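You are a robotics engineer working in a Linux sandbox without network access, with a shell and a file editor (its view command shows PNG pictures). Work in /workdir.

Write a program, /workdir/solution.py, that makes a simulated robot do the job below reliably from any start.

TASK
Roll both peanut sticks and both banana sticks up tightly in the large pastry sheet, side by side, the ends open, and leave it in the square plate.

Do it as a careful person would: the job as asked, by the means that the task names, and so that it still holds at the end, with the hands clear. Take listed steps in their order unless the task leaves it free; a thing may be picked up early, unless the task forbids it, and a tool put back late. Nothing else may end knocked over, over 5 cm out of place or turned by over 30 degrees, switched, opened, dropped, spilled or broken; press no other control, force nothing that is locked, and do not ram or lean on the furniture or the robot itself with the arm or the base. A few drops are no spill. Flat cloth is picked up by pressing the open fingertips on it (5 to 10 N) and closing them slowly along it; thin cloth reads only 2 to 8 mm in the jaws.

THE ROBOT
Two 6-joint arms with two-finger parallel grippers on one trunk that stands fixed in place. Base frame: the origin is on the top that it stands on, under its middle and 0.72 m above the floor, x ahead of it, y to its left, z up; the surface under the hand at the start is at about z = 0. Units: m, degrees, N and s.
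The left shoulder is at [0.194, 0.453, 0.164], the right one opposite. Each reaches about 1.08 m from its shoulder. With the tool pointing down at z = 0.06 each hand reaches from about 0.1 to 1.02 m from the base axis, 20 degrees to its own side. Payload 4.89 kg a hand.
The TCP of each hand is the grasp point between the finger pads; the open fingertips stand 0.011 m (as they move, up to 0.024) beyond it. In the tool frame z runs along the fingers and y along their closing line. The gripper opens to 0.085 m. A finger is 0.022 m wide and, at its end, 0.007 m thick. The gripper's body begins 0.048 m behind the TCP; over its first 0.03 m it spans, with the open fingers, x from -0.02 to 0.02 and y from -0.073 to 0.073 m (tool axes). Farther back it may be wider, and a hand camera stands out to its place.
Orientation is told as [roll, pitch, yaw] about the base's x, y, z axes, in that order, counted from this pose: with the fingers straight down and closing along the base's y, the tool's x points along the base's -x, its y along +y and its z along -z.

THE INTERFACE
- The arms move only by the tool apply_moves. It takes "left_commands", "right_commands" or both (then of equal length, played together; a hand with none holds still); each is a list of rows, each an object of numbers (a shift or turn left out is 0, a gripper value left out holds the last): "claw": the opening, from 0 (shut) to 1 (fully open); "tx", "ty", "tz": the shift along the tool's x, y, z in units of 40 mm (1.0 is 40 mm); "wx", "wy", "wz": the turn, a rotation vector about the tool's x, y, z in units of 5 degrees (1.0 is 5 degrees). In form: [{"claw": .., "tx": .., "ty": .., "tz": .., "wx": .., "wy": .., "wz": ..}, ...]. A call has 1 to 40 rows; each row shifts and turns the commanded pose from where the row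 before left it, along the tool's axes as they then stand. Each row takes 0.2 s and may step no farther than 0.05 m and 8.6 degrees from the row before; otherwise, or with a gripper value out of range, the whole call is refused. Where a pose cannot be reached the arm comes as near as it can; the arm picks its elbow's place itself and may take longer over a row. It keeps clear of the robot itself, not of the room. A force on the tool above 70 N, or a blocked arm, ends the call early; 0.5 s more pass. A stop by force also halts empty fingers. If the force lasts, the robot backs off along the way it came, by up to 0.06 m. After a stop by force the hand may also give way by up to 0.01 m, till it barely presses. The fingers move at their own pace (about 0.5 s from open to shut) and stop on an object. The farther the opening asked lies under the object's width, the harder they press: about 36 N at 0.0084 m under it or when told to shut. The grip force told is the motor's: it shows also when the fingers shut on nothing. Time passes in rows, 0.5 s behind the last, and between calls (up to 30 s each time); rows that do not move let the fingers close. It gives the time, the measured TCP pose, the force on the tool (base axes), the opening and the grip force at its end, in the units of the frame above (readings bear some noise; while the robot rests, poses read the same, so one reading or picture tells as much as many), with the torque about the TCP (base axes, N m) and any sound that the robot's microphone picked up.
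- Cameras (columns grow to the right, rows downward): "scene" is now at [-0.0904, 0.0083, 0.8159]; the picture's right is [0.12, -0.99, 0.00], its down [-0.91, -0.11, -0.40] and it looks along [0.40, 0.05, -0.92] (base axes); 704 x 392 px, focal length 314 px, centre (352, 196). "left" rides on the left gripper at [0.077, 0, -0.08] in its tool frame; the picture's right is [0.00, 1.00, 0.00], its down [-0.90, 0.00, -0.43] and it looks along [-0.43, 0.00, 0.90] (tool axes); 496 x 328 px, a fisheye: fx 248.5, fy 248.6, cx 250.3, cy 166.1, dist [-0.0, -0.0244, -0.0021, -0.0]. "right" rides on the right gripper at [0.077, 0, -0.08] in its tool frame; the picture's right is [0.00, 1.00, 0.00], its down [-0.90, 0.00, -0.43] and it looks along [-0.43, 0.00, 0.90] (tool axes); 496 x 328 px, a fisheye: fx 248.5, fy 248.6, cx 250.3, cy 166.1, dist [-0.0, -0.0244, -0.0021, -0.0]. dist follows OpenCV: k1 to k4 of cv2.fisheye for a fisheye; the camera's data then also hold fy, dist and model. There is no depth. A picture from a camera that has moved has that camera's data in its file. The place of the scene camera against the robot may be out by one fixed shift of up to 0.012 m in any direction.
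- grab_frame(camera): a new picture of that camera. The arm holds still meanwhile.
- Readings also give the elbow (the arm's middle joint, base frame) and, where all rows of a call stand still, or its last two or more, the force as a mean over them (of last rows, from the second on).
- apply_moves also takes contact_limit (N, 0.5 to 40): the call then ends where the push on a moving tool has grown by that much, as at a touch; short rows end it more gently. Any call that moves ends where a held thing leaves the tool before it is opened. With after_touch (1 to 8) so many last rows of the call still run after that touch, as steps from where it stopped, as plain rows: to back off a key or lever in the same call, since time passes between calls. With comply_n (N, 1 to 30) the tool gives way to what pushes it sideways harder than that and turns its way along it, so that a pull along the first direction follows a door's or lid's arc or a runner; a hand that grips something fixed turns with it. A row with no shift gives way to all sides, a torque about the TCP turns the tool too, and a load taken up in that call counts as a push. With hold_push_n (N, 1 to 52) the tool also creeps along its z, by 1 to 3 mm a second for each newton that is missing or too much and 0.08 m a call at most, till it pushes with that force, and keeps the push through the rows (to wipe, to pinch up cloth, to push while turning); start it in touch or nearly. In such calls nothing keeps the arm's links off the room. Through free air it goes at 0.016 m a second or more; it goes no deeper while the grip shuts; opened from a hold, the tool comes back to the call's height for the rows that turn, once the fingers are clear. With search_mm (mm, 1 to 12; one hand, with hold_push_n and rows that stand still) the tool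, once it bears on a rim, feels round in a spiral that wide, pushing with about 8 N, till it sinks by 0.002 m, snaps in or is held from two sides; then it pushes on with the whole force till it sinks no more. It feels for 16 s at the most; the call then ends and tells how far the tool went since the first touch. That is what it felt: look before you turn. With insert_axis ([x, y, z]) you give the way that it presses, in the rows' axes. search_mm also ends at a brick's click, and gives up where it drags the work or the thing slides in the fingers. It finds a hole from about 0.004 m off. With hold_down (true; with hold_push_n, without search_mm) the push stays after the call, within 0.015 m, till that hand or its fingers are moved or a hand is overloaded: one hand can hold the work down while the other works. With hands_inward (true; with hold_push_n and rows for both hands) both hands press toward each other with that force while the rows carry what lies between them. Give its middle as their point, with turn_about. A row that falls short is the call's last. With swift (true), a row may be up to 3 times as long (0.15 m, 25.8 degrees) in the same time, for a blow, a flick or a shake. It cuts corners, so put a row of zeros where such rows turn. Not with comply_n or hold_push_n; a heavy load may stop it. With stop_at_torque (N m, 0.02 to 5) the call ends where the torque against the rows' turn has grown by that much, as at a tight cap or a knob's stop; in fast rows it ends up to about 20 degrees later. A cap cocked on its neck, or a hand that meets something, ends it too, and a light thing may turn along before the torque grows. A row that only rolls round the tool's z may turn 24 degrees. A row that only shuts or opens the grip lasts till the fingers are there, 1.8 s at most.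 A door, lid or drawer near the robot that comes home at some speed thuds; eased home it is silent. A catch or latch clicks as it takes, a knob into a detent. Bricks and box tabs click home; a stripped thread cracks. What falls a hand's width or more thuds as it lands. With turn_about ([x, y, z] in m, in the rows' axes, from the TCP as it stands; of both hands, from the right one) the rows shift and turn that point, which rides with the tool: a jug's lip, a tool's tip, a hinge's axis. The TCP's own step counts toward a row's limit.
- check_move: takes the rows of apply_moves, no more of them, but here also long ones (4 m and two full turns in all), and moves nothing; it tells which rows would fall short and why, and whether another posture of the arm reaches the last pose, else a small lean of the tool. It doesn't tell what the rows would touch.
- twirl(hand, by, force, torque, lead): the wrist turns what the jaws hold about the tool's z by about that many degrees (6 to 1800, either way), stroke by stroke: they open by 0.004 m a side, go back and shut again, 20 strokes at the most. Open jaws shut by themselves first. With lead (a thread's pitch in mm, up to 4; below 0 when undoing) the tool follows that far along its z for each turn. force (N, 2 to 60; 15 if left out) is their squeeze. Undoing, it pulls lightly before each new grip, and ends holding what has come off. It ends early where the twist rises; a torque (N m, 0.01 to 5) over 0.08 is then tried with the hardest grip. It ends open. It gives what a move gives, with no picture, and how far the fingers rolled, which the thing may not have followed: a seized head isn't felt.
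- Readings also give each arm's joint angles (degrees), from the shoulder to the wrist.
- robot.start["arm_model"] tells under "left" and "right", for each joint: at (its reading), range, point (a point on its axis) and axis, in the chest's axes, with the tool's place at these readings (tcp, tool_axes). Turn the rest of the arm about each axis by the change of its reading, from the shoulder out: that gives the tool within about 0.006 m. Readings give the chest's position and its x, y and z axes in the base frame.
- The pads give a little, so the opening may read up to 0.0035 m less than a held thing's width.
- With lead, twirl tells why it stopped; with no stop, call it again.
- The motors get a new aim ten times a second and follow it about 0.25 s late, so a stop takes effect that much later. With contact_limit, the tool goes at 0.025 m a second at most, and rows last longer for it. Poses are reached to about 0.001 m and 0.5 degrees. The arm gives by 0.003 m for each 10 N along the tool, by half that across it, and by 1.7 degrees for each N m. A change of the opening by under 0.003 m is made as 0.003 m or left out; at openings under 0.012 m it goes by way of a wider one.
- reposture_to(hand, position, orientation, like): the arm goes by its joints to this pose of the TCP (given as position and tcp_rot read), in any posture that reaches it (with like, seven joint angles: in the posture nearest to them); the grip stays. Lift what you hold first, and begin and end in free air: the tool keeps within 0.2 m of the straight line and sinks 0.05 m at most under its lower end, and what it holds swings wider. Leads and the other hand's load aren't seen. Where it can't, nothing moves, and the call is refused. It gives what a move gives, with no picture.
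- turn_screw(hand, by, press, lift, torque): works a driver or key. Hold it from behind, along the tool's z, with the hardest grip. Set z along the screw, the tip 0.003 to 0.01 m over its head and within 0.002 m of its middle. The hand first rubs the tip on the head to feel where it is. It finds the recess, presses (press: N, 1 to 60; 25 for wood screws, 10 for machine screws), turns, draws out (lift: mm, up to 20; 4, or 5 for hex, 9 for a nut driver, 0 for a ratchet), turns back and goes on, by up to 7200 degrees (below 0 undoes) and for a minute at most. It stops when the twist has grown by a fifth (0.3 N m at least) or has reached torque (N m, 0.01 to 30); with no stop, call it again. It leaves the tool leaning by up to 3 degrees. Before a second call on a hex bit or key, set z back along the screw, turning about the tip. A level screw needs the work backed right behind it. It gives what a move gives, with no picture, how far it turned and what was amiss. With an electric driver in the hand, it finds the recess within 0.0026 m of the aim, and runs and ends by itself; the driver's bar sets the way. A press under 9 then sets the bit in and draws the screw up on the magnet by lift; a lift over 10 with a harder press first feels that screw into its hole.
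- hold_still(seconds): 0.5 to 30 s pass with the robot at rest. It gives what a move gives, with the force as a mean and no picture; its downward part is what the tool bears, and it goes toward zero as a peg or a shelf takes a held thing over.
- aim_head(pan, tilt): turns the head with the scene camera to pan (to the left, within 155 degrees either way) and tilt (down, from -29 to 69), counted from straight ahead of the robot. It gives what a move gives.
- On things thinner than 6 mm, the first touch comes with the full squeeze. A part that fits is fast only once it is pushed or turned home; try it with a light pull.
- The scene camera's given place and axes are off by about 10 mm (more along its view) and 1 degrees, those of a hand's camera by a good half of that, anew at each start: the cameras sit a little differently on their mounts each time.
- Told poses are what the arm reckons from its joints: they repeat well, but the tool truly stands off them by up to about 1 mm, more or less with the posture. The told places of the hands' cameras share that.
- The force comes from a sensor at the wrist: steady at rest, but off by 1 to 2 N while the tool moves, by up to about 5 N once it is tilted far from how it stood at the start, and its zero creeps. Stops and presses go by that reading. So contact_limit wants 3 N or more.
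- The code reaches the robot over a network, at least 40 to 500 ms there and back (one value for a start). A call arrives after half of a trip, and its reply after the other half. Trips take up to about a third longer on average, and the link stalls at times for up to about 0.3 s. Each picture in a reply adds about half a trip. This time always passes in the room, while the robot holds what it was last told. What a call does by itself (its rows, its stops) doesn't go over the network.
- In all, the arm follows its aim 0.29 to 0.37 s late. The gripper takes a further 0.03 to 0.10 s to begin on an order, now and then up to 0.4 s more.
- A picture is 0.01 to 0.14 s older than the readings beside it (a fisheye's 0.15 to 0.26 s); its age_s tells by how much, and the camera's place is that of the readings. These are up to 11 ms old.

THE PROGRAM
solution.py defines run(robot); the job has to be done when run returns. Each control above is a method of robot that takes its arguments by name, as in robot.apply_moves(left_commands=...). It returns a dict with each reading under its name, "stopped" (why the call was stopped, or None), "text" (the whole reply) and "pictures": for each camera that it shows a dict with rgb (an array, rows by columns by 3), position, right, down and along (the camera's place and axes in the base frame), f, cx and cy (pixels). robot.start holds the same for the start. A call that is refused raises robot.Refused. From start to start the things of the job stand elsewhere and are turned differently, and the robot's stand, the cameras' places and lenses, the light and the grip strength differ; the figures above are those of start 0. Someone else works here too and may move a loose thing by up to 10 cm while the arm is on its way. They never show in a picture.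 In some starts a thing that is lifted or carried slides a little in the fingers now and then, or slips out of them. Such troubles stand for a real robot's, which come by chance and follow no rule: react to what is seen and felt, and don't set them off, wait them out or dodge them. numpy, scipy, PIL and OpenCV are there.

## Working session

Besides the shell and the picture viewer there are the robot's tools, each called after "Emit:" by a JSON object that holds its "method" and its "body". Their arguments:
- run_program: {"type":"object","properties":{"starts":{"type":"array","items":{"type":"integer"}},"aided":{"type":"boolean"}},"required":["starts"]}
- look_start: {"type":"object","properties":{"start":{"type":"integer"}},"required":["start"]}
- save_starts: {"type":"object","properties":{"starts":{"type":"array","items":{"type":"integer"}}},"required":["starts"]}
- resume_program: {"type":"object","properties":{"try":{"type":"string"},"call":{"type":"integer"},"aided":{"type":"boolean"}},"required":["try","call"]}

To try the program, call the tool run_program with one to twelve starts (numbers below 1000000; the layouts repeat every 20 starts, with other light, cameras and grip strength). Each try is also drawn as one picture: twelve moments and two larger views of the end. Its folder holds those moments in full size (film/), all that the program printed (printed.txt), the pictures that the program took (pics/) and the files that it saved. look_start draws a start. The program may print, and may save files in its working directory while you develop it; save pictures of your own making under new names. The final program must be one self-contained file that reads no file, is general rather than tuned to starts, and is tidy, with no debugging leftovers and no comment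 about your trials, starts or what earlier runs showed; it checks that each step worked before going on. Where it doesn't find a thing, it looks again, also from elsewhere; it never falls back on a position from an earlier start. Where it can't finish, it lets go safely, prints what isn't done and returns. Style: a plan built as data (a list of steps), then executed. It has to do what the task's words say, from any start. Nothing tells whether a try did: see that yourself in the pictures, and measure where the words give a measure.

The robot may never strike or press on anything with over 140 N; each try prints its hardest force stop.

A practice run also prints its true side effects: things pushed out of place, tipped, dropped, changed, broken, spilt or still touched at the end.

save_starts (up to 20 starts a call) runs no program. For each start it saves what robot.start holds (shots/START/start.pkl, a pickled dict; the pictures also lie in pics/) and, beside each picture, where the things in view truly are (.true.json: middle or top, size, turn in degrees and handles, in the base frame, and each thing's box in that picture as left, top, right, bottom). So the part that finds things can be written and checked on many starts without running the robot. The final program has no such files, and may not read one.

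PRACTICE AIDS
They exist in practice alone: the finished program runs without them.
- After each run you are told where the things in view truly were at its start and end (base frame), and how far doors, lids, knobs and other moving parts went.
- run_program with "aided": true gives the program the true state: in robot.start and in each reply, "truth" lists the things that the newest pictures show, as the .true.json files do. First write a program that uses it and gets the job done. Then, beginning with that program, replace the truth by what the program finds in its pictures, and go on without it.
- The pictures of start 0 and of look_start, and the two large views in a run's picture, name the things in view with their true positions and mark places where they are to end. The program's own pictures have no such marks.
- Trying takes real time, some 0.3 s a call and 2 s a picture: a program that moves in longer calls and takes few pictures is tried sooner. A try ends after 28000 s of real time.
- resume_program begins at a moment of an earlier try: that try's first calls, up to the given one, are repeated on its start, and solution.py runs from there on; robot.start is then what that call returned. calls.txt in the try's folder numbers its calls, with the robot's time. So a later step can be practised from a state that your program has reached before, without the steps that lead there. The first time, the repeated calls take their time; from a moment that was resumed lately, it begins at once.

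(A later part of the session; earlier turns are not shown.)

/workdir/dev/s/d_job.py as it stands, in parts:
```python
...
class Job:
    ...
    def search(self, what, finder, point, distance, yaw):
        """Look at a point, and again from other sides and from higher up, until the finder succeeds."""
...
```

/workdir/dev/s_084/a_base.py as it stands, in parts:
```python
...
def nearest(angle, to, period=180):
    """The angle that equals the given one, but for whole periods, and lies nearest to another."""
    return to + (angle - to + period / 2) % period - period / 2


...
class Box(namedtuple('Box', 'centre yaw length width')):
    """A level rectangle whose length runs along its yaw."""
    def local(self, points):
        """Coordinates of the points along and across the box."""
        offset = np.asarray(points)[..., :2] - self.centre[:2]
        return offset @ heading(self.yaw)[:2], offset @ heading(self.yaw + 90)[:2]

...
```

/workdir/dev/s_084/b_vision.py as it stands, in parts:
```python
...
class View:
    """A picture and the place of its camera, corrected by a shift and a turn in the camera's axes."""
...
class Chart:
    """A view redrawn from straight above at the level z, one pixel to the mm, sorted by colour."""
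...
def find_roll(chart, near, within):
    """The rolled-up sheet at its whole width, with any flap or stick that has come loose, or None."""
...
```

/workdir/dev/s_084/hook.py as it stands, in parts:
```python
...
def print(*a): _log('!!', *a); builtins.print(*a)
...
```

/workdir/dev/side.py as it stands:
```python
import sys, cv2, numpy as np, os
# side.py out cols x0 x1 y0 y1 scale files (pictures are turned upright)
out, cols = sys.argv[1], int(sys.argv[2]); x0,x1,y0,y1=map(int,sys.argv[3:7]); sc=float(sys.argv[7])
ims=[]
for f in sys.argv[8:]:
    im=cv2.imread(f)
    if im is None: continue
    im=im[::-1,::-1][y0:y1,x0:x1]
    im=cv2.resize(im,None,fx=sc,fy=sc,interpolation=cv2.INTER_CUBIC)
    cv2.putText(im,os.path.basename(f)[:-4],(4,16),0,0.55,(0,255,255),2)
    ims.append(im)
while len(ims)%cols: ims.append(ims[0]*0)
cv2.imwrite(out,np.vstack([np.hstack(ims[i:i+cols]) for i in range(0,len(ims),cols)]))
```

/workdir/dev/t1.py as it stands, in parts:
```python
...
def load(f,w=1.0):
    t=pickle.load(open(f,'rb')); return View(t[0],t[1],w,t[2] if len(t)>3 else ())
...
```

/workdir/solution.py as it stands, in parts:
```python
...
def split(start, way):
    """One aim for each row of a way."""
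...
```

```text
truly, at the start (base frame, m): plate top [0.48, -0.201, 0.004], turned 90.0 degrees; large pastry sheet middle [0.235, -0.003, 0.008], its own corners [[0.135, 0.058, 0.008], [0.136, -0.067, 0.008], [0.334, -0.065, 0.008], [0.333, 0.06, 0.008]], 100% lying open; peanut stick middle [0.237, 0.283, 0.012], turned 4.0 degrees; peanut stick middle [0.24, 0.243, 0.012], turned 4.0 degrees; banana stick middle [0.243, 0.202, 0.012], turned 4.0 degrees; banana stick middle [0.246, 0.161, 0.012], turned 4.0 degrees; wide bowl middle [0.462, 0.023, 0.041], turned 90.0 degrees; peanut roll middle [0.538, -0.141, 0.011], turned 126.0 degrees; pastry wrapper middle [0.483, 0.01, 0.011], its own corners [[0.51, -0.009, 0.022], [0.496, 0.035, 0.009], [0.455, 0.027, 0.008], [0.466, -0.011, 0.01]], 100% lying open; pastry wrapper middle [0.475, -0.001, 0.008], its own corners [[0.499, -0.017, 0.019], [0.501, 0.021, 0.006], [0.445, 0.015, 0.005], [0.454, -0.022, 0.01]], 100% lying open; pastry wrapper middle [0.48, 0.016, 0.009], its own corners [[0.514, -0.002, 0.023], [0.493, 0.041, 0.008], [0.448, 0.034, 0.006], [0.462, -0.008, 0.008]], 100% lying open; pastry wrapper middle [0.498, 0.038, 0.01], its own corners [[0.517, 0.018, 0.02], [0.508, 0.061, 0.027], [0.481, 0.057, 0.004], [0.481, 0.012, 0.004]], 93% lying open; peanut roll middle [0.619, 0.031, 0.009], turned 106.0 degrees; pastry wrapper middle [0.484, 0.023, 0.008], its own corners [[0.517, 0.007, 0.022], [0.499, 0.046, 0.011], [0.452, 0.038, 0.006], [0.464, -0.001, 0.008]], 100% lying open; peanut roll middle [0.53, -0.147, 0.009], turned 123.0 degrees; pastry wrapper middle [0.466, 0.003, 0.009], its own corners [[0.494, -0.014, 0.015], [0.487, 0.025, 0.008], [0.439, 0.019, 0.005], [0.443, -0.019, 0.01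]], 100% lying open
truly, at the end (base frame, m): plate top [0.479, -0.201, 0.004], turned 90.0 degrees; large pastry sheet middle [0.474, -0.202, 0.025], its own corners [[0.501, -0.26, 0.034], [0.418, -0.171, 0.034], [0.45, -0.14, 0.021], [0.533, -0.232, 0.025]], 26% lying open; square plate middle [0.48, -0.201, 0.018], turned 90.0 degrees; peanut roll middle [0.514, -0.165, 0.009], turned 123.0 degrees; peanut roll middle [0.521, -0.154, 0.009], turned 123.0 degrees; peanut roll middle [0.53, -0.147, 0.009], turned 123.0 degrees; peanut roll middle [0.538, -0.141, 0.011], turned 126.0 degrees; pastry wrapper middle [0.475, -0.001, 0.008], its own corners [[0.499, -0.017, 0.019], [0.501, 0.021, 0.006], [0.445, 0.015, 0.005], [0.454, -0.022, 0.01]], 100% lying open; pastry wrapper middle [0.466, 0.003, 0.009], its own corners [[0.494, -0.014, 0.015], [0.487, 0.025, 0.008], [0.439, 0.019, 0.005], [0.443, -0.019, 0.01]], 100% lying open; pastry wrapper middle [0.483, 0.01, 0.011], its own corners [[0.51, -0.009, 0.022], [0.496, 0.035, 0.009], [0.455, 0.027, 0.008], [0.466, -0.011, 0.01]], 100% lying open; wide bowl middle [0.462, 0.023, 0.041], turned 90.0 degrees; pastry wrapper middle [0.458, 0.011, 0.006], its own corners [[0.461, -0.017, 0.009], [0.485, 0.015, 0.006], [0.456, 0.039, 0.004], [0.43, 0.007, 0.004]], 100% lying open; pastry wrapper middle [0.462, 0.014, 0.01], its own corners [[0.491, 0.004, 0.012], [0.475, 0.04, 0.008], [0.436, 0.027, 0.006], [0.453, -0.016, 0.01]], 100% lying open; pastry wrapper middle [0.48, 0.016, 0.009], its own corners [[0.514, -0.002, 0.023], [0.493, 0.041, 0.008], [0.448, 0.034, 0.006], [0.462, -0.008, 0.008]], 100% lying open; pastry wrapper middle [0.469, 0.016, 0.01], its own corners [[0.505, 0.012, 0.014], [0.477, 0.047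, 0.006], [0.435, 0.021, 0.006], [0.457, -0.016, 0.01]], 100% lying open; pastry wrapper middle [0.462, 0.018, 0.009], its own corners [[0.487, 0.001, 0.011], [0.484, 0.044, 0.006], [0.439, 0.032, 0.006], [0.437, -0.007, 0.006]], 100% lying open
The roll lies in the plate.

start 1101: the program ran to its end; ended at 206 s after 149 calls; force stops 0; side effects: none; picture: runs/085_start1101/film.png
truly, at the start (base frame, m): plate top [0.48, -0.151, 0.004], turned 90.0 degrees; large pastry sheet middle [0.267, 0.051, 0.008], its own corners [[0.166, 0.111, 0.008], [0.17, -0.014, 0.008], [0.368, -0.009, 0.008], [0.364, 0.116, 0.008]], 100% lying open; peanut stick middle [0.243, 0.344, 0.012], turned 0.0 degrees; peanut stick middle [0.243, 0.303, 0.012], turned 0.0 degrees; banana stick middle [0.243, 0.262, 0.012], turned 0.0 degrees; banana stick middle [0.243, 0.221, 0.012], turned 0.0 degrees; wide bowl middle [0.462, 0.073, 0.041], turned 90.0 degrees; pastry wrapper middle [0.462, 0.064, 0.01], its own corners [[0.491, 0.054, 0.012], [0.475, 0.09, 0.008], [0.436, 0.077, 0.006], [0.453, 0.034, 0.01]], 100% lying open; pastry wrapper middle [0.466, 0.053, 0.009], its own corners [[0.494, 0.036, 0.015], [0.487, 0.075, 0.008], [0.439, 0.069, 0.005], [0.443, 0.031, 0.01]], 100% lying open; pastry wrapper middle [0.469, 0.066, 0.01], its own corners [[0.505, 0.062, 0.014], [0.477, 0.097, 0.006], [0.435, 0.071, 0.006], [0.457, 0.034, 0.01]], 100% lying open; pastry wrapper middle [0.475, 0.049, 0.008], its own corners [[0.499, 0.033, 0.019], [0.501, 0.071, 0.006], [0.445, 0.065, 0.005], [0.454, 0.028, 0.01]], 100% lying open; pastry wrapper middle [0.483, 0.06, 0.011], its own corners [[0.51, 0.041, 0.022], [0.496, 0.085, 0.009], [0.455, 0.077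, 0.008], [0.466, 0.039, 0.01]], 100% lying open; pastry wrapper middle [0.48, 0.066, 0.009], its own corners [[0.514, 0.048, 0.023], [0.493, 0.091, 0.008], [0.448, 0.084, 0.006], [0.462, 0.042, 0.008]], 100% lying open; pastry wrapper middle [0.484, 0.073, 0.008], its own corners [[0.517, 0.057, 0.022], [0.499, 0.096, 0.011], [0.452, 0.088, 0.006], [0.464, 0.049, 0.008]], 100% lying open; pastry wrapper middle [0.481, 0.077, 0.007], its own corners [[0.516, 0.066, 0.02], [0.495, 0.106, 0.012], [0.445, 0.085, 0.005], [0.463, 0.05, 0.008]], 100% lying open; pastry wrapper middle [0.498, 0.088, 0.01], its own corners [[0.517, 0.068, 0.02], [0.508, 0.111, 0.027], [0.481, 0.107, 0.004], [0.481, 0.062, 0.004]], 93% lying open
truly, at the end (base frame, m): plate top [0.479, -0.151, 0.004], turned 90.0 degrees; large pastry sheet middle [0.477, -0.149, 0.023], its own corners [[0.509, -0.203, 0.037], [0.426, -0.115, 0.037], [0.45, -0.088, 0.021], [0.534, -0.181, 0.02]], 25% lying open; square plate middle [0.48, -0.151, 0.018], turned 90.0 degrees; peanut roll middle [0.514, -0.115, 0.009], turned 123.0 degrees; peanut roll middle [0.521, -0.104, 0.009], turned 123.0 degrees; peanut roll middle [0.53, -0.097, 0.009], turned 123.0 degrees; peanut roll middle [0.538, -0.091, 0.011], turned 126.0 degrees; pastry wrapper middle [0.466, 0.053, 0.009], its own corners [[0.494, 0.036, 0.015], [0.487, 0.075, 0.008], [0.439, 0.069, 0.005], [0.443, 0.031, 0.01]], 100% lying open; pastry wrapper middle [0.483, 0.06, 0.011], its own corners [[0.51, 0.041, 0.022], [0.496, 0.085, 0.009], [0.455, 0.077, 0.008], [0.466, 0.039, 0.01]], 100% lying open; wide bowl middle [0.462, 0.073, 0.041], turned 90.0 degrees; pastry wrapper middle [0.458, 0.061, 0.006], its own corners [[0.461, 0.033, 0.009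], [0.485, 0.065, 0.006], [0.456, 0.089, 0.004], [0.43, 0.057, 0.004]], 100% lying open; pastry wrapper middle [0.462, 0.064, 0.01], its own corners [[0.491, 0.054, 0.012], [0.475, 0.09, 0.008], [0.436, 0.077, 0.006], [0.453, 0.034, 0.01]], 100% lying open; pastry wrapper middle [0.48, 0.066, 0.009], its own corners [[0.514, 0.048, 0.023], [0.493, 0.091, 0.008], [0.448, 0.084, 0.006], [0.462, 0.042, 0.008]], 100% lying open; pastry wrapper middle [0.469, 0.066, 0.01], its own corners [[0.505, 0.062, 0.014], [0.477, 0.097, 0.006], [0.435, 0.071, 0.006], [0.457, 0.034, 0.01]], 100% lying open; pastry wrapper middle [0.462, 0.068, 0.009], its own corners [[0.487, 0.051, 0.011], [0.484, 0.094, 0.006], [0.439, 0.082, 0.006], [0.437, 0.043, 0.006]], 100% lying open; pastry wrapper middle [0.484, 0.073, 0.008], its own corners [[0.517, 0.057, 0.022], [0.499, 0.096, 0.011], [0.452, 0.088, 0.006], [0.464, 0.049, 0.008]], 100% lying open
The roll lies in the plate.
```

```bash
cd /workdir; cp solution.py dev/solution_085.py; cp -r dev/s dev/s_085; ls runs/085_start1116 runs/085_start1116/pics | grep -v json | tr '\n' ' '; tail -n 75 runs/085_start1116/calls.txt | cut -c1-150
```

```text
runs/085_start1116: calls.txt film film.png pics printed.txt solution.py  runs/085_start1116/pics: 000_left.png 000_right.png 000_scene.png 008_left.png 011_left.png 015_left.png 018_left.png 022_left.png 025_left.png 028_left.png 036_left.png 045_left.png 048_left.png 057_left.png 064_left.png 073_left.png 080_left.png 084_left.png 098_left.png 102_left.png 116_left.png 125_left.png 134_left.png 137_left.png 147_left.png 150_left.png 165_left.png 168_left.png 171_left.png 180_left.png 186_left.png 189_left.png 194_left.png 208_left.png 213_left.png 227_left.png 120 192.6 s apply_moves
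121 192.8 s grab_frame
122 193.1 s check_move
123 194.5 s apply_moves
124 194.7 s grab_frame
125 195.0 s check_move
126 196.6 s apply_moves
127 199.0 s apply_moves
128 200.8 s apply_moves
129 202.8 s apply_moves
130 203.0 s check_move
131 204.6 s apply_moves
132 207.0 s apply_moves
133 209.4 s apply_moves
134 211.5 s apply_moves
135 211.7 s check_move
136 213.3 s apply_moves
137 213.4 s grab_frame
138 213.8 s check_move
139 216.6 s apply_moves
140 216.8 s grab_frame
141 217.2 s check_move
142 220.0 s apply_moves
143 220.2 s grab_frame
144 221.7 s apply_moves
145 224.2 s apply_moves
146 231.2 s apply_moves
147 233.2 s apply_moves
148 234.4 s apply_moves
149 237.6 s apply_moves
150 237.8 s grab_frame
151 239.0 s apply_moves
152 241.2 s apply_moves
153 243.4 s apply_moves
154 243.6 s check_move
155 245.2 s apply_moves
156 245.4 s grab_frame
157 245.8 s check_move
158 247.2 s apply_moves
159 247.4 s grab_frame
160 249.2 s apply_moves
161 249.4 s check_move
162 250.8 s apply_moves
163 251.0 s grab_frame
164 251.4 s check_move
165 253.0 s apply_moves
166 255.4 s apply_moves
167 264.0 s apply_moves
168 266.2 s apply_moves
169 266.4 s check_move
170 268.0 s apply_moves
171 270.4 s apply_moves
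172 273.6 s apply_moves
173 275.8 s apply_moves
174 276.0 s check_move
175 277.6 s apply_moves
176 277.7 s grab_frame
177 279.5 s apply_moves
178 279.7 s check_move
179 281.1 s apply_moves
180 281.3 s grab_frame
181 281.7 s check_move
182 283.3 s apply_moves
183 285.9 s apply_moves
184 289.1 s apply_moves
185 291.3 s apply_moves
186 291.4 s check_move
187 293.1 s apply_moves
188 295.4 s apply_moves
189 298.6 s apply_moves
190 300.8 s apply_moves
191 300.9 s check_move
192 302.6 s apply_moves
193 302.7 s grab_frame
194 304.5 s apply_moves
```

View /workdir/runs/085_start1116/film.png

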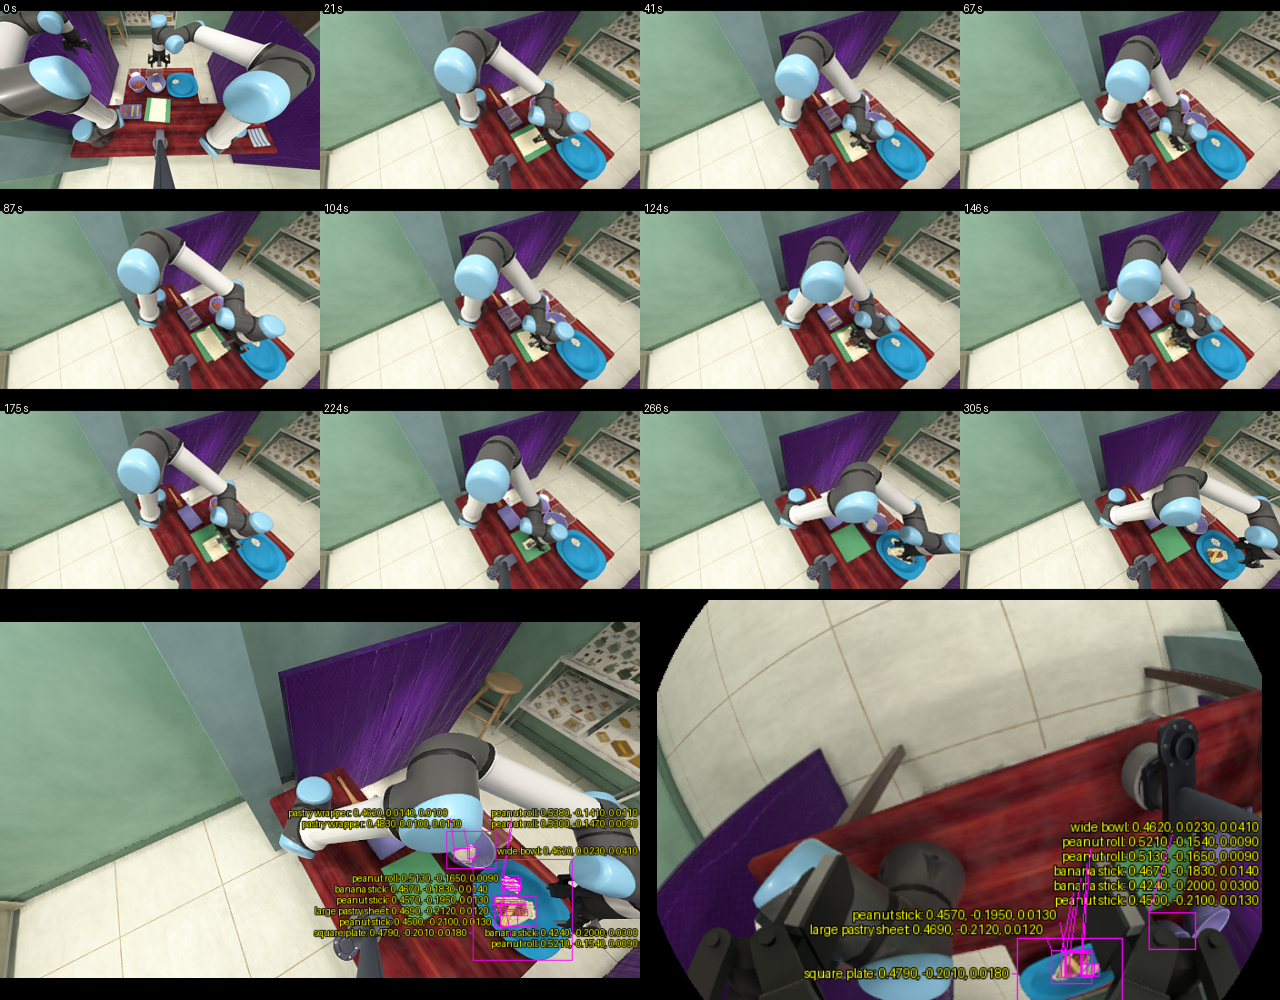

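```bash
cd /workdir && python3 dev/side.py /tmp/e.png 4 100 400 50 290 1.25 runs/085_start1116/pics/{147,150,165,171,180,186,189,194}_left.png; cat dev/r.py; cat dev/s/_resume.py; for d in runs/085_*; do echo -n "$d "; awk '{d=$2-p; p=$2; if (d>4.5 && NR>100) printf "%s:%.1f ", $1, d}' $d/calls.txt; echo; done
```

```text
# r.py RUN:CALL[,RUN:CALL..] [extra files]: build solution.py so that it resumes at the step that was running at that call
import sys, re, base64, subprocess, pickle
S = []
for item in sys.argv[1].split(','):
    run, call = item.split(':'); call = int(call); best = None; pos = None
    for l in open(f'/workdir/runs/{run}/log.txt'):
        m = re.match(r'== (.*) call (\d+)', l)
        if m and int(m[2]) <= call: best = (m[1], int(m[2]))
        m = re.match(r'\[(\d+)\] \w+ l\d+ t=([\d.]+) p=\[(.*?)\]', l)
        if m and int(m[1]) <= call: pos = [float(x) for x in m[3].split()] + [float(m[2])]
    S.append((pos, call, best[0], base64.b64encode(open(f'/workdir/runs/{run}/state{best[1]:03d}.pkl', 'rb').read()).decode()))
    print(best, pos)
open('/workdir/dev/s/_resume.py', 'w').write(f'''
import base64
_S = {S!r}
_init = Job.__init__
def _init2(self, robot):
    _init(self, robot)
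    here = np.array([*self.hand.aim.position, robot.start['time_s']])
    _, robot.n, title, blob = min(_S, key=lambda s: np.linalg.norm(here - s[0]))
    for k, v in pickle.loads(base64.b64decode(blob)).items():
        if k in ('mount', 'warmth'): setattr(self.hand, k, v)
        else: setattr(self, k, Box(*v) if isinstance(v, tuple) and len(v) == 4 else v)
    PLAN[:] = PLAN[[s.title for s in PLAN].index(title):][:STEPS]
Job.__init__ = _init2
STEPS = 99
''')
subprocess.run(['/workdir/dev/b.sh', '_resume.py', *sys.argv[2:]])

import base64
_S = [([279.8, 21.4, 173.1, 55.9], 30, 'crimp a lip into the hanging end', 'gASVYwMAAAAAAAB9lCiMB2F0dGVtcHSUSwCMBWJvYXJklCiMFm51bXB5Ll9jb3JlLm11bHRpYXJyYXmUjAxfcmVjb25zdHJ1Y3SUk5SMBW51bXB5lIwHbmRhcnJheZSTlEsAhZRDAWKUh5RSlChLAUsDhZRoBowFZHR5cGWUk5SMAmY4lImIh5RSlChLA4wBPJROTk5K/////0r/////SwB0lGKJQxgeZG/M6alwQIjlUMe8KElAAAAAAAAAIECUdJRiaAOMBnNjYWxhcpSTlGgSQwijncjAUAv4P5SGlFKUaBhoEkMIzW/N8bqcaUCUhpRSlGgYaBJDCLQxngC3EWlAlIaUUpR0lIwFcGxhdGWUKGgFaAhLAIWUaAqHlFKUKEsBSwOFlGgSiUMY5hENup09fUDPnbUvFNBiwAAAAAAAABBAlHSUYmgYaBJDCACkzKCcUvw/lIaUUpRoGGgSQwhDog6MS1dwQJSGlFKUaBhoEkMIQ6IOjEtXcECUhpRSlHSUjAVzaGVldJQoaAVoCEsAhZRoCoeUUpQoSwFLA4WUaBKJQxirsSMpcIVwQJHS+5nTmkFAAAAAAAAAIECUdJRiaBhoEkMICrAkRHVjVUCUhpRSlGgYaBJDCPgzF4eHymhAlIaUUpRoGGgSQwgD93yk7vNeQJSGlFKUdJSMBHBpbGWUTowEcm9sbJROjAdsYW5kaW5nlE6MB2hhc19saXCUiYwMc3RpY2tfcGxhY2VzlH2UKIwGYmFuYW5hlGgFaAhLAIWUaAqHlFKUKEsBSwOFlGgSiUMY3h+P+6hGbkA/hW15yR9uQAAAAAAAABBAlHSUYowGcGVhbnV0lGgFaAhLAIWUaAqHlFKUKEsBSwOFlGgSiUMYFqn6aOA3bkAU5936pCd0QAAAAAAAABBAlHSUYnWMCXN0aWZmbmVzc5RHQBEzMzMzMzOMBHN0ZXCUjAljcmltcF9saXCUjAVtb3VudJRoBWgISwCFlGgKh5RSlChLAUsGhZRoEolDMNXpQwF7dxBA64xmwpRrEkCqZedTm6/0P4npSJVpbbI/N1OfanWyxL8YkF+boDPYP5R0lGKMBndhcm10aJRoGGgPjAJmNJSJiIeUUpQoSwNoE05OTkr/////Sv////9LAHSUYkMEJGuFP5SGlFKUdS4='), ([245.5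, -6.9, 149.1, 169.6], 115, 'wind the outer flap round them', 'gASV/wMAAAAAAAB9lCiMB2F0dGVtcHSUSwCMBWJvYXJklCiMFm51bXB5Ll9jb3JlLm11bHRpYXJyYXmUjAxfcmVjb25zdHJ1Y3SUk5SMBW51bXB5lIwHbmRhcnJheZSTlEsAhZRDAWKUh5RSlChLAUsDhZRoBowFZHR5cGWUk5SMAmY4lImIh5RSlChLA4wBPJROTk5K/////0r/////SwB0lGKJQxi35LyIWj9tQDwlPukRHAPAAAAAAAAAIECUdJRiaAOMBnNjYWxhcpSTlGgSQwjJKfle4iTcP5SGlFKUaBhoEkMIrKBWfZmMaUCUhpRSlGgYaBJDCBVkIdpyD2lAlIaUUpR0lIwFcGxhdGWUKGgFaAhLAIWUaAqHlFKUKEsBSwOFlGgSiUMYAiZd0WE3f0C5nEh+jzNowAAAAAAAABBAlHSUYmgYaBJDCADUkNEg/gJAlIaUUpRoGGgSQwgaBejVE89wQJSGlFKUaBhoEkMIGgXo1RPPcECUhpRSlHSUjAVzaGVldJQoaAVoCEsAhZRoCoeUUpQoSwFLA4WUaBKJQxiNs75+ljltQIZ5GbiULyrAAAAAAAAAIECUdJRiaBhoEkMIbL2uHODKVkCUhpRSlGgYaBJDCAAAAAAAwGhAlIaUUpRoGGgSQwiPlhqsqb1eQJSGlFKUdJSMBHBpbGWUKGgFaAhLAIWUaAqHlFKUKEsBSwOFlGgSiUMYDEXC7Ko1bUAr92JScWAcwAAAAAAAACJAlHSUYmgYaBJDCABbrysHuPI/lIaUUpRHQFfAAAAAAABHQEAAAAAAAAB0lIwEcm9sbJROjAdsYW5kaW5nlE6MB2hhc19saXCUaBhoD4wCYjGUiYiHlFKUKEsDjAF8lE5OTkr/////Sv////9LAHSUYkMBAZSGlFKUjAxzdGlja19wbGFjZXOUfZQojAZiYW5hbmGUaAVoCEsAhZRoCoeUUpQoSwFLA4WUaBKJQxhos8UJzQxtQMWzKchz3BrAAAAAAAAAOUCUdJRijAZwZWFudXSUaAVoCEsAhZRoCoeUUpQoSwFLA4WUaBKJQxhm1dGXLy5tQM1SrupDRhjAAAAAAAAAIkCUdJRidYwJc3RpZmZuZXNzlGgYaBJDCBiGYRiGYRJAlIaUUpSMBHN0ZXCUjA93aW5kX291dGVyX2ZsYXCUjAVtb3VudJRoBWgISwCFlGgKh5RSlChLAUsGhZRoEolDMDUgO4nvcu6/jfjmG8zu+T9LJ7vabnwjwBQ5u4yibaa/a9yICxSm0z+VFh+7KtuNP5R0lGKMBndhcm10aJRoGGgPjAJmNJSJiIeUUpQoSwNoE05OTkr/////Sv////9LAHSUYkMEvoxxP5SGlFKUdS4=')]
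_init = Job.__init__
def _init2(self, robot):
    _init(self, robot)
    here = np.array([*self.hand.aim.position, robot.start['time_s']])
    _, robot.n, title, blob = min(_S, key=lambda s: np.linalg.norm(here - s[0]))
    for k, v in pickle.loads(base64.b64decode(blob)).items():
        if k in ('mount', 'warmth'): setattr(self.hand, k, v)
        else: setattr(self, k, Box(*v) if isinstance(v, tuple) and len(v) == 4 else v)
    PLAN[:] = PLAN[[s.title for s in PLAN].index(title):][:STEPS]
Job.__init__ = _init2
STEPS = 99
runs/085_start1100 154:6.9 
runs/085_start1101 
runs/085_start1102 
runs/085_start1104 153:6.5 
runs/085_start1108 143:6.6 
runs/085_start1109 142:6.6 
runs/085_start1113 
runs/085_start1115 139:6.8 
runs/085_start1116 146:7.0 167:8.6 
runs/085_start1117 
runs/085_start1118 141:6.9 
runs/085_start1119 
```

View /tmp/e.png

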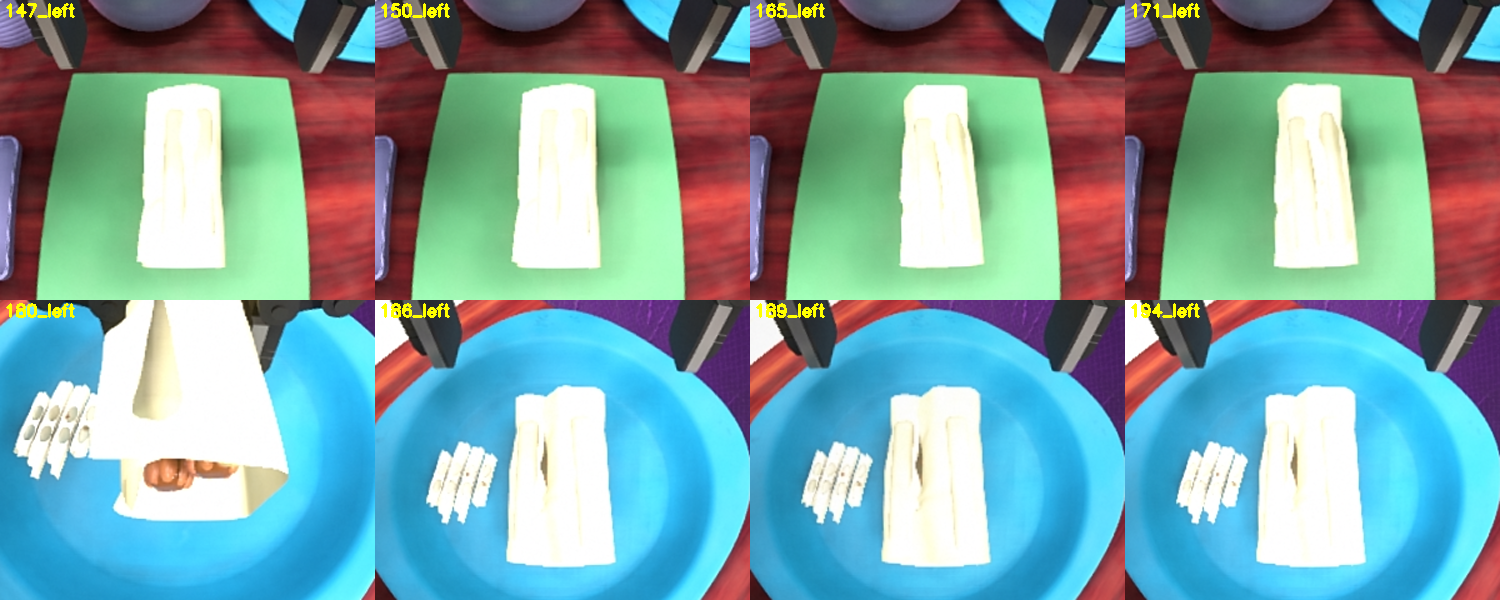

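Emit:
{"method": "save_starts", "body": {"starts": [1116]}}

```text
shots/1116: start.pkl, pics/000_scene.true.json, pics/000_right.true.json, pics/000_left.true.json
```

```bash
cd /workdir && cat runs/085_start1116/pics/147_left.json | head -c 900; echo; head -8 runs/085_start1116/calls.txt; grep -h -B1 -A1 "clasp_roll l[3-5]" runs/084_start100[0-6]/log.txt | grep -v "^--" | grep "clasp_roll\|descend" | sed 's/r=\[[^]]*\]//' | cut -c1-120 | tail -36
```

```text
{"position": [0.1919, 0.0086, 0.2281], "right": [0.0804, 0.9968, 0.0014], "down": [0.9003, -0.0733, 0.4291], "along": [0.4278, -0.0332, -0.9033], "f": 248.5, "cx": 250.3, "cy": 166.1, "fy": 248.6, "dist": [-0.0, -0.0244, -0.0021, -0.0], "model": "fisheye", "age_s": 0.195}
1 1.8 s aim_head
2 7.4 s apply_moves
3 10.2 s apply_moves
4 10.6 s check_move
5 13.2 s apply_moves
6 13.4 s grab_frame
7 13.8 s check_move
8 16.8 s apply_moves
[157] clasp_roll l4 t=273.9 p=[210.2  -9.6  67.4]  F=[0.2, 0.4, 0.0] w=56.1 g=0.2 
[158] descend l8 t=276.6 p=[210.5  -9.5  32. ]  F=[0.3, -0.1, 0.1] w=56.1 g=0.1 
[159] clasp_roll l5 t=278.6 p=[209.8  -6.8  34.6]  F=[0.2, -0.3, -0.4] w=38.4 g=0.4 
[162] clasp_roll l4 t=282.9 p=[290.4 -12.5  67.4]  F=[-0.4, -0.1, -0.3] w=56.1 g=0.1 
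[163] descend l8 t=285.6 p=[290.2 -12.8  31.3]  F=[-0.4, -0.4, -0.2] w=56.1 g=0.0 
[164] clasp_roll l5 t=287.6 p=[290.8  -8.4  34.9]  F=[-0.3, 0.2, -0.8] w=36.9 g=0.8 
[172] clasp_roll l3 t=299.5 p=[249.7  -9.6  68.6]  F=[0.0, -0.3, -0.3] w=53.1 g=0.1 
[173] descend l8 t=302.1 p=[249.6  -9.4  32.9]  F=[-0.5, -0.2, 0.4] w=53.1 g=0.2 
[174] clasp_roll l4 t=303.9 p=[250.2  -8.7  34.7]  F=[-0.3, -0.1, 0.0] w=38.4 g=0.1 
[121] clasp_roll l4 t=183.5 p=[211.   -9.6  67.8]  F=[-0.4, 0.0, 0.9] w=56.3 g=0.0 
[122] descend l8 t=185.8 p=[211.4  -9.9  31.7]  F=[-0.7, 0.0, 0.8] w=56.3 g=0.0 
[123] clasp_roll l5 t=187.6 p=[211.   -6.3  34.5]  F=[-0.3, -0.3, 0.2] w=37.1 g=0.2 
[126] clasp_roll l4 t=191.3 p=[291.4  -8.4  67.4]  F=[-0.6, -0.1, 0.8] w=56.3 g=0.0 
[127] descend l8 t=193.7 p=[291.6  -8.7  31.3]  F=[-0.3, 0.1, 0.9] w=56.3 g=0.0 
[128] clasp_roll l5 t=195.5 p=[290.5  -5.5  35.1]  F=[-0.8, 0.2, -0.1] w=37.4 g=0.1 
[136] clasp_roll l3 t=205.6 p=[250.8  -7.6  68.8]  F=[-0.8, 0.4, 0.6] w=53.2 g=0.2 
[137] descend l8 t=207.9 p=[251.2  -7.6  32.8]  F=[-0.1, 0.3, 0.4] w=53.2 g=0.1 
[138] clasp_roll l4 t=214.8 p=[250.9  -6.4  35.3]  F=[-0.6, -0.1, -0.2] w=37.4 g=0.2 
[122] clasp_roll l4 t=190.9 p=[210.1  20.8  68.5]  F=[-0.4, 0.2, 0.1] w=56.3 g=0.2 
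[123] descend l8 t=193.3 p=[211.   21.   31.1]  F=[-0.5, 0.6, -0.5] w=56.3 g=0.0 
[124] clasp_roll l5 t=195.2 p=[210.9  24.   34.2]  F=[-0.3, 0.1, -0.5] w=36.5 g=0.5 
[127] clasp_roll l4 t=199.0 p=[291.4  26.8  67.4]  F=[-0.5, 0.4, -0.3] w=56.3 g=0.1 
[128] descend l8 t=201.4 p=[291.3  26.8  31.5]  F=[-0.7, 0.1, 0.0] w=56.3 g=0.1 
[129] clasp_roll l5 t=203.3 p=[291.4  29.9  34.5]  F=[0.0, 0.3, -0.7] w=36.5 g=0.2 
[137] clasp_roll l3 t=213.9 p=[250.7  25.   68. ]  F=[-0.3, 0.6, -0.3] w=54.4 g=0.0 
[138] descend l8 t=216.4 p=[250.6  24.5  32.2]  F=[-0.7, -0.3, 0.0] w=54.4 g=0.1 
[139] clasp_roll l5 t=227.9 p=[250.2  26.2  34.8]  F=[-0.7, -0.4, -0.9] w=37.1 g=0.4 
[126] clasp_roll l4 t=201.7 p=[204.   -1.3  67.4]  F=[-0.1, 0.2, -0.3] w=56.0 g=0.0 
[127] descend l8 t=204.1 p=[204.2  -1.5  31.1]  F=[-0.4, 0.1, -0.5] w=56.0 g=0.0 
[128] clasp_roll l5 t=206.0 p=[204.3   0.6  34.9]  F=[-0.6, -0.1, -0.6] w=36.8 g=0.6 
[131] clasp_roll l4 t=210.1 p=[283.7  -9.2  68.6]  F=[-0.4, 0.1, -0.4] w=55.6 g=0.0 
[132] descend l8 t=212.6 p=[282.8  -9.5  31.5]  F=[-0.2, -0.1, -0.2] w=55.6 g=0.2 
[133] clasp_roll l5 t=214.4 p=[283.2  -6.5  34.1]  F=[-0.2, -0.2, -0.6] w=38.4 g=0.0 
[141] clasp_roll l3 t=225.6 p=[243.8  -5.2  68.3]  F=[-0.6, 0.1, 0.2] w=53.2 g=0.1 
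[142] descend l8 t=228.1 p=[244.2  -4.3  31.9]  F=[-0.5, 0.1, -0.1] w=53.2 g=0.0 
[143] clasp_roll l4 t=230.1 p=[244.4  -2.3  34.9]  F=[-0.4, -0.3, -0.7] w=36.4 g=0.1 
```

```bash
cd /workdir && cat > dev/replay.py <<'E'
# replay.py RUN: rebuild log.txt and state files of a hook-less try from its pictures (readings are faked)
import sys, os, glob, json, pickle, numpy as np, cv2
from scipy.spatial.transform import Rotation as R
run = sys.argv[1]; d = f'/workdir/runs/{run}'; start = run.split('start')[1]
S = pickle.load(open(f'/workdir/shots/{start}/start.pkl', 'rb'))
calls = [l.split() for l in open(d + '/calls.txt') if l[0].isdigit()]
pics = sorted(p for p in glob.glob(d + '/pics/*_left.png') if '/000_' not in p)
D = np.diag([-1., 1, -1])
class Stop(BaseException): pass
class Fake:
    class Refused(Exception): pass
    def __init__(s):
        s.start = S; s.n = 0; s.w = {'left': 85., 'right': 85.}
        s.p = {h: np.array(S[h + '_position']) for h in s.w}; s.a = {h: R.from_euler('xyz', S[h + '_tcp_rot'], degrees=True).as_matrix() @ D for h in s.w}
    def step(s, name):
        if s.n >= len(calls) or calls[s.n][3] != name: print('diverged at call', s.n + 1, name); raise Stop
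        s.n += 1; L = {'time_s': float(calls[s.n - 1][1]), 'stopped': None, 'text': ''}
        for h in s.w:
            w, g = s.w[h], 0.0
            if w < .5: w, g = 1.5, 33.
            elif 28 < w < 35: w, g = (w + 1.3 if w < 31.5 else 34.8), 4.0
            L.update({h + '_position': s.p[h].tolist(), h + '_tcp_rot': np.round(R.from_matrix(s.a[h] @ D).as_euler('xyz', degrees=True), 2).tolist(), h + '_contact_force': [0, 0, 0], h + '_width': w / 1000, h + '_finger_force': g})
        return L
    def aim_head(s, **k): return s.step('aim_head')
    def check_move(s, **k):
        L = s.step('check_move'); L['text'] = 'every row is in reach' if calls[s.n][3] != 'check_move' else 'no'; return L
    def apply_moves(s, **k):
        for h in s.w:
            for r in k.get(h + '_commands', []):
                s.p[h] = s.p[h] + s.a[h] @ np.array([r['tx'], r['ty'], r['tz']]) * .04
                s.a[h] = s.a[h] @ R.from_rotvec(np.array([r['wx'], r['wy'], r['wz']]) * 5, degrees=True).as_matrix(); s.w[h] = r['claw'] * 85
        return s.step('apply_moves')
    def grab_frame(s, camera):
        L = s.step('grab_frame'); p = pics.pop(0); P = json.load(open(p[:-3] + 'json')); P['rgb'] = cv2.imread(p)[:, :, ::-1].copy()
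        L['pictures'] = {'left': P}; return L
os.chdir(d); G = {'__name__': 'sol'}
exec(compile(open(d + '/solution.py').read() + open('/workdir/dev/s/hook.py').read(), 'sol', 'exec'), G)
try: G['run'](Fake())
except Stop: pass
E
python3 dev/replay.py 085_start1116; dev/l.sh 085_start1116 130 | grep -v "drag_sheet\|shift_sticks\|descend\|try_lift" | tail -52
```

```text
Could not leave the roll tightly closed: the roll has come open.
Could not leave the roll tightly closed: the flap still stands off.
Could not leave the roll tightly closed: the flap still stands off.
Not done: leave the roll tightly closed.
diverged at call 195 check_move
[114] scoop l15 p=[247.4 -102.1 36 ] r=[35.0,-0.0,-4.8] F=[0,0,0] w=1.5 g=33.0 
[115] check<wind no
[117] wind l15 p=[259.9 47.6 61 ] r=[-52.0,-0.0,-4.8] F=[0,0,0] w=1.5 g=33.0 
[118] wind l11 p=[259.2 38.4 99.6] r=[-0.0,-0.0,-4.8] F=[0,0,0] w=14.0 g=0.0 
 seen the pastry [22.68 28.00 False False]
== close the roll on both sides call 121
 seen the pastry [22.66 28.00 False False]
== tighten the roll call 124
[126] clasp_roll l4 p=[216.1 4 67.8] r=[-0.0,-0.0,-4.8] F=[0,0,0] w=56.0 g=0.0 
[128] clasp_roll l5 p=[216.4 7 34.9] r=[-0.0,-0.0,-4.8] F=[0,0,0] w=38.0 g=0.0 
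[129] release_roll l6 p=[216.6 9 78.8] r=[-0.0,-0.0,-4.8] F=[0,0,0] w=60.0 g=0.0 
[131] clasp_roll l4 p=[295.9 -2.7 67.8] r=[-0.0,-0.0,-4.8] F=[0,0,0] w=56.0 g=0.0 
[133] clasp_roll l5 p=[296.1 0.3 34.9] r=[-0.0,-0.0,-4.8] F=[0,0,0] w=38.0 g=0.0 
[134] release_roll l6 p=[296.3 2.3 78.8] r=[-0.0,-0.0,-4.8] F=[0,0,0] w=60.0 g=0.0 
 seen a closed roll B(257.7,2.7,38 y178.5 126.2x47.7)
== find room in the plate call 137
 seen the plate [B(477.2,-201.1,4 y2.6 269.3x269.3) <2327>]
 landing B(473.4,-204.8,4 y-45.9 0.0x0.0)
== put the roll in the plate call 140
 seen a closed roll B(257.4,3.1,38 y178.6 126.2x48.4)
[144] clasp_roll l3 p=[256 0.9 67.8] r=[-0.0,-0.0,-4.8] F=[0,0,0] w=55.6 g=0.0 
[146] clasp_roll l5 p=[256.3 3.7 34.9] r=[-0.0,-0.0,-4.8] F=[0,0,0] w=38.0 g=0.0 
[147] squeeze l2 p=[256.3 3.7 34.9] r=[-0.0,-0.0,-4.8] F=[0,0,0] w=34.8 g=4.0 
[149] carry_roll l12 p=[473.4 -204.8 83.4] r=[0.0,-0.0,-45.87] F=[0,0,0] w=34.8 g=4.0 
[151] carry_roll l1 p=[473.4 -204.8 63.4] r=[0.0,-0.0,-45.87] F=[0,0,0] w=34.8 g=4.0 
[153] release_roll l7 p=[474.8 -203.4 78.8] r=[0.0,-0.0,-45.87] F=[0,0,0] w=60.0 g=0.0 
 seen a closed roll B(475.2,-203.8,34 y133.9 122.6x63.5)
== leave the roll tightly closed call 156
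 seen a closed roll B(475.2,-204.0,34 y133.9 122.3x63.4)
!! Could not leave the roll tightly closed: the roll has come open.
[160] let_go l4 p=[481.7 -213.4 144 ] r=[0.0,-0.0,-45.87] F=[0,0,0] w=85.0 g=0.0 
 seen a closed roll B(475.1,-204.1,34 y133.9 122.9x63.7)
[165] clasp_roll l4 p=[446.8 -174.9 62.2] r=[0.0,-0.0,-45.87] F=[0,0,0] w=75.7 g=0.0 
[167] clasp_roll l10 p=[445.5 -176.1 30.9] r=[0.0,-0.0,-45.87] F=[0,0,0] w=38.0 g=0.0 
[168] release_roll l7 p=[447 -174.7 78.8] r=[0.0,-0.0,-45.87] F=[0,0,0] w=60.0 g=0.0 
[170] clasp_roll l4 p=[502.5 -232.3 62.2] r=[0.0,-0.0,-45.87] F=[0,0,0] w=75.7 g=0.0 
[172] clasp_roll l10 p=[501.2 -233.5 30.9] r=[0.0,-0.0,-45.87] F=[0,0,0] w=38.0 g=0.0 
[173] release_roll l7 p=[502.7 -232.1 78.8] r=[0.0,-0.0,-45.87] F=[0,0,0] w=60.0 g=0.0 
 seen a closed roll B(463.3,-202.9,34 y140.5 107.6x66.2)
!! Could not leave the roll tightly closed: the flap still stands off.
[177] let_go l4 p=[481.7 -213.4 144 ] r=[0.0,-0.0,-45.87] F=[0,0,0] w=85.0 g=0.0 
 seen a closed roll B(463.3,-202.9,34 y140.5 107.6x66.2)
[182] clasp_roll l4 p=[442.2 -179.3 62.2] r=[0.0,-0.0,-45.87] F=[0,0,0] w=75.7 g=0.0 
[184] clasp_roll l10 p=[445.5 -176.1 30.9] r=[0.0,-0.0,-45.87] F=[0,0,0] w=38.0 g=0.0 
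[185] release_roll l7 p=[447 -174.7 78.8] r=[0.0,-0.0,-45.87] F=[0,0,0] w=60.0 g=0.0 
[187] clasp_roll l4 p=[497.9 -236.7 62.2] r=[0.0,-0.0,-45.87] F=[0,0,0] w=75.7 g=0.0 
[189] clasp_roll l10 p=[501.2 -233.5 30.9] r=[0.0,-0.0,-45.87] F=[0,0,0] w=38.0 g=0.0 
[190] release_roll l7 p=[502.7 -232.1 78.8] r=[0.0,-0.0,-45.87] F=[0,0,0] w=60.0 g=0.0 
 seen a closed roll B(464.0,-208.7,34 y155.9 106.9x78.9)
!! Could not leave the roll tightly closed: the flap still stands off.
[194] let_go l4 p=[481.7 -213.4 144 ] r=[0.0,-0.0,-45.87] F=[0,0,0] w=85.0 g=0.0 
!! Not done: leave the roll tightly closed.
```

```bash
cd /workdir && grep "seen\|==" runs/085_start1116/log.txt | sed -n '8,32p' | cut -c1-150; cat > dev/yawdev.py <<'E'
import sys,re,glob,pickle,numpy as np
G={}; exec(''.join(open(f'/workdir/dev/s/{n}.py').read() for n in ('a_base','b_vision')),G); globals().update(G)
for d in sys.argv[1:]:
    try:
        f=sorted(glob.glob(d+'/v*_close_roll.pkl'))[0]; n=int(re.search(r'v(\d+)_',f)[1])
        st=pickle.load(open(d+f'/state{n:03d}.pkl','rb')); pile=Box(*st['pile']); o=[]
        for f in [f]+sorted(glob.glob(d+'/v*_serve.pkl'))[:1]:
            pic,mount,hid,_=pickle.load(open(f,'rb'))
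            r=find_roll(Chart(View(pic,mount,st['warmth'],hid),pile.centre,38,330),pile.centre,260)
            o.append(f'dyaw{nearest(r.yaw-pile.yaw,0):5.1f} off{pile.local(r.centre)[1]:5.1f} w{r.width:.1f}')
        print(d[-13:],f'pile{pile.yaw:5.1f}',' | '.join(o))
    except Exception as e: print(d,'--')
E
for s in 1100 1101 1102 1104 1108 1109 1113 1115 1117 1118 1119; do ls shots/$s/start.pkl 2>/dev/null; done; python3 dev/yawdev.py runs/085_start1116 runs/084_* runs/078_*
```

```text
== crimp a lip into the hanging end call 30
    seen the sheet [B(256.0,11.1,8 y-5.6 204.2x200.0) B(253.6,0.7,8 y81.8 190.9x123.9) True False]
== turn the sheet round call 37
    seen the sheet [B(256.0,10.8,8 y-5.6 204.2x200.0) B(253.9,0.6,8 y261.9 190.4x123.8) False True]
    seen the sheet [B(256.0,11.0,8 y-5.6 204.2x200.0) B(258.8,6.1,8 y87.9 193.0x123.8) False True]
    seen the sheet [B(256.0,10.9,8 y-5.7 204.2x200.0) B(258.1,0.2,8 y88.1 192.6x123.6) False True]
    seen the sheet [B(256.1,10.8,8 y-5.7 204.2x200.0) B(257.9,-5.5,8 y88.6 191.3x123.3) False True]
    seen the sheet [B(256.2,10.9,8 y-5.7 204.2x200.0) B(255.5,-5.3,8 y85.2 192.1x123.1) False True]
== lay the peanut sticks on the sheet call 64
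    seen a peanut stick [B(243.5,252.4,4 y0.1 90.9x13.1) B(243.5,293.3,4 y0.2 90.8x13.2)]
    seen a peanut stick [B(255.1,-3.9,9 y-4.9 91.7x15.4) B(256.3,11.5,9 y-4.6 92.2x15.4)]
== lay the banana sticks on them call 79
    seen a banana stick [B(243.6,169.8,4 y-0.2 90.8x14.7) B(243.8,210.9,4 y0.0 91.2x14.7)]
    seen a banana stick [B(255.9,11.0,25 y-3.3 91.8x16.4) B(256.5,-4.7,25 y-6.2 87.9x16.9)]
== press the sticks together call 94
== wind the inner flap round the sticks call 99
    seen the sheet's end 81.89
    seen the pastry [91.17 20.35 False False]
== wind the outer flap round them call 109
    seen the sheet's end 104.80
    seen the pastry [22.68 28.00 False False]
== close the roll on both sides call 121
    seen the pastry [22.66 28.00 False False]
== tighten the roll call 124
    seen a closed roll B(257.7,2.7,38 y178.5 126.2x47.7)
085_start1116 pile -4.8 dyaw  0.3 off  2.7 w51.8 | dyaw  3.4 off -0.4 w48.4
084_start1000 pile  9.3 dyaw -0.1 off  1.0 w51.6 | dyaw -0.5 off  0.7 w48.8
084_start1001 pile  1.7 dyaw -2.1 off  3.2 w52.2 | dyaw -2.0 off  1.5 w46.9
084_start1002 pile -1.7 dyaw -0.3 off  1.3 w52.9 | dyaw -1.1 off  3.4 w48.2
084_start1003 pile  0.9 dyaw  0.0 off  2.3 w50.1 | dyaw -1.0 off  2.5 w47.0
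084_start1005 pile  4.1 dyaw -0.3 off  0.1 w50.6 | dyaw -0.4 off  0.9 w48.0
084_start1006 pile -5.5 dyaw -0.2 off  4.1 w56.3 | dyaw -0.2 off  2.4 w46.7
084_start1007 pile -6.5 dyaw  1.1 off  4.1 w53.9 | dyaw  0.4 off  2.5 w46.1
084_start1009 pile -0.8 dyaw -0.2 off  2.0 w53.6 | dyaw -1.4 off  2.7 w46.0
084_start1010 pile -9.6 dyaw -0.0 off  3.7 w54.2 | dyaw -1.1 off  2.1 w46.2
084_start1011 pile -1.2 dyaw  0.0 off  3.2 w53.6 | dyaw -0.1 off  1.9 w44.4
084_start1012 pile  1.9 dyaw -0.3 off  4.3 w49.6 | dyaw -1.6 off  2.3 w45.0
084_start1014 pile  3.8 dyaw -0.4 off  2.7 w49.9 | dyaw -0.5 off  1.9 w46.0
/078_start900 pile  9.6 dyaw -0.2 off  3.2 w52.4 | dyaw  0.8 off  2.8 w46.4
runs/078_start901 --
/078_start904 pile  2.0 dyaw -0.7 off  3.1 w51.2 | dyaw -0.1 off  2.2 w47.4
/078_start908 pile  0.8 dyaw -0.1 off  5.2 w51.7 | dyaw -0.2 off  3.0 w44.1
runs/078_start909 --
/078_start910 pile -8.3 dyaw -0.8 off -0.9 w50.3 | dyaw -0.8 off  0.5 w43.8
/078_start913 pile -1.8 dyaw -0.5 off  2.6 w48.6 | dyaw -0.0 off  1.6 w45.9
/078_start915 pile-16.8 dyaw  0.1 off  4.7 w52.3 | dyaw -0.2 off  3.1 w44.2
/078_start916 pile -6.7 dyaw -0.3 off  3.4 w54.3 | dyaw -0.3 off  2.2 w46.7
/078_start917 pile -2.7 dyaw  0.1 off  4.1 w52.8 | dyaw  0.3 off  3.9 w44.4
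/078_start918 pile -6.0 dyaw -0.3 off  5.3 w47.5 | dyaw  0.0 off  2.7 w42.5
/078_start919 pile  1.9 dyaw -0.1 off  3.5 w50.8 | dyaw -0.5 off  1.6 w44.7
```

```bash
cd /workdir && python3 dev/side.py /tmp/e.png 4 170 330 80 280 2.3 runs/085_start1116/pics/{116,137,150,171}_left.png
```

```text
(no output)
```

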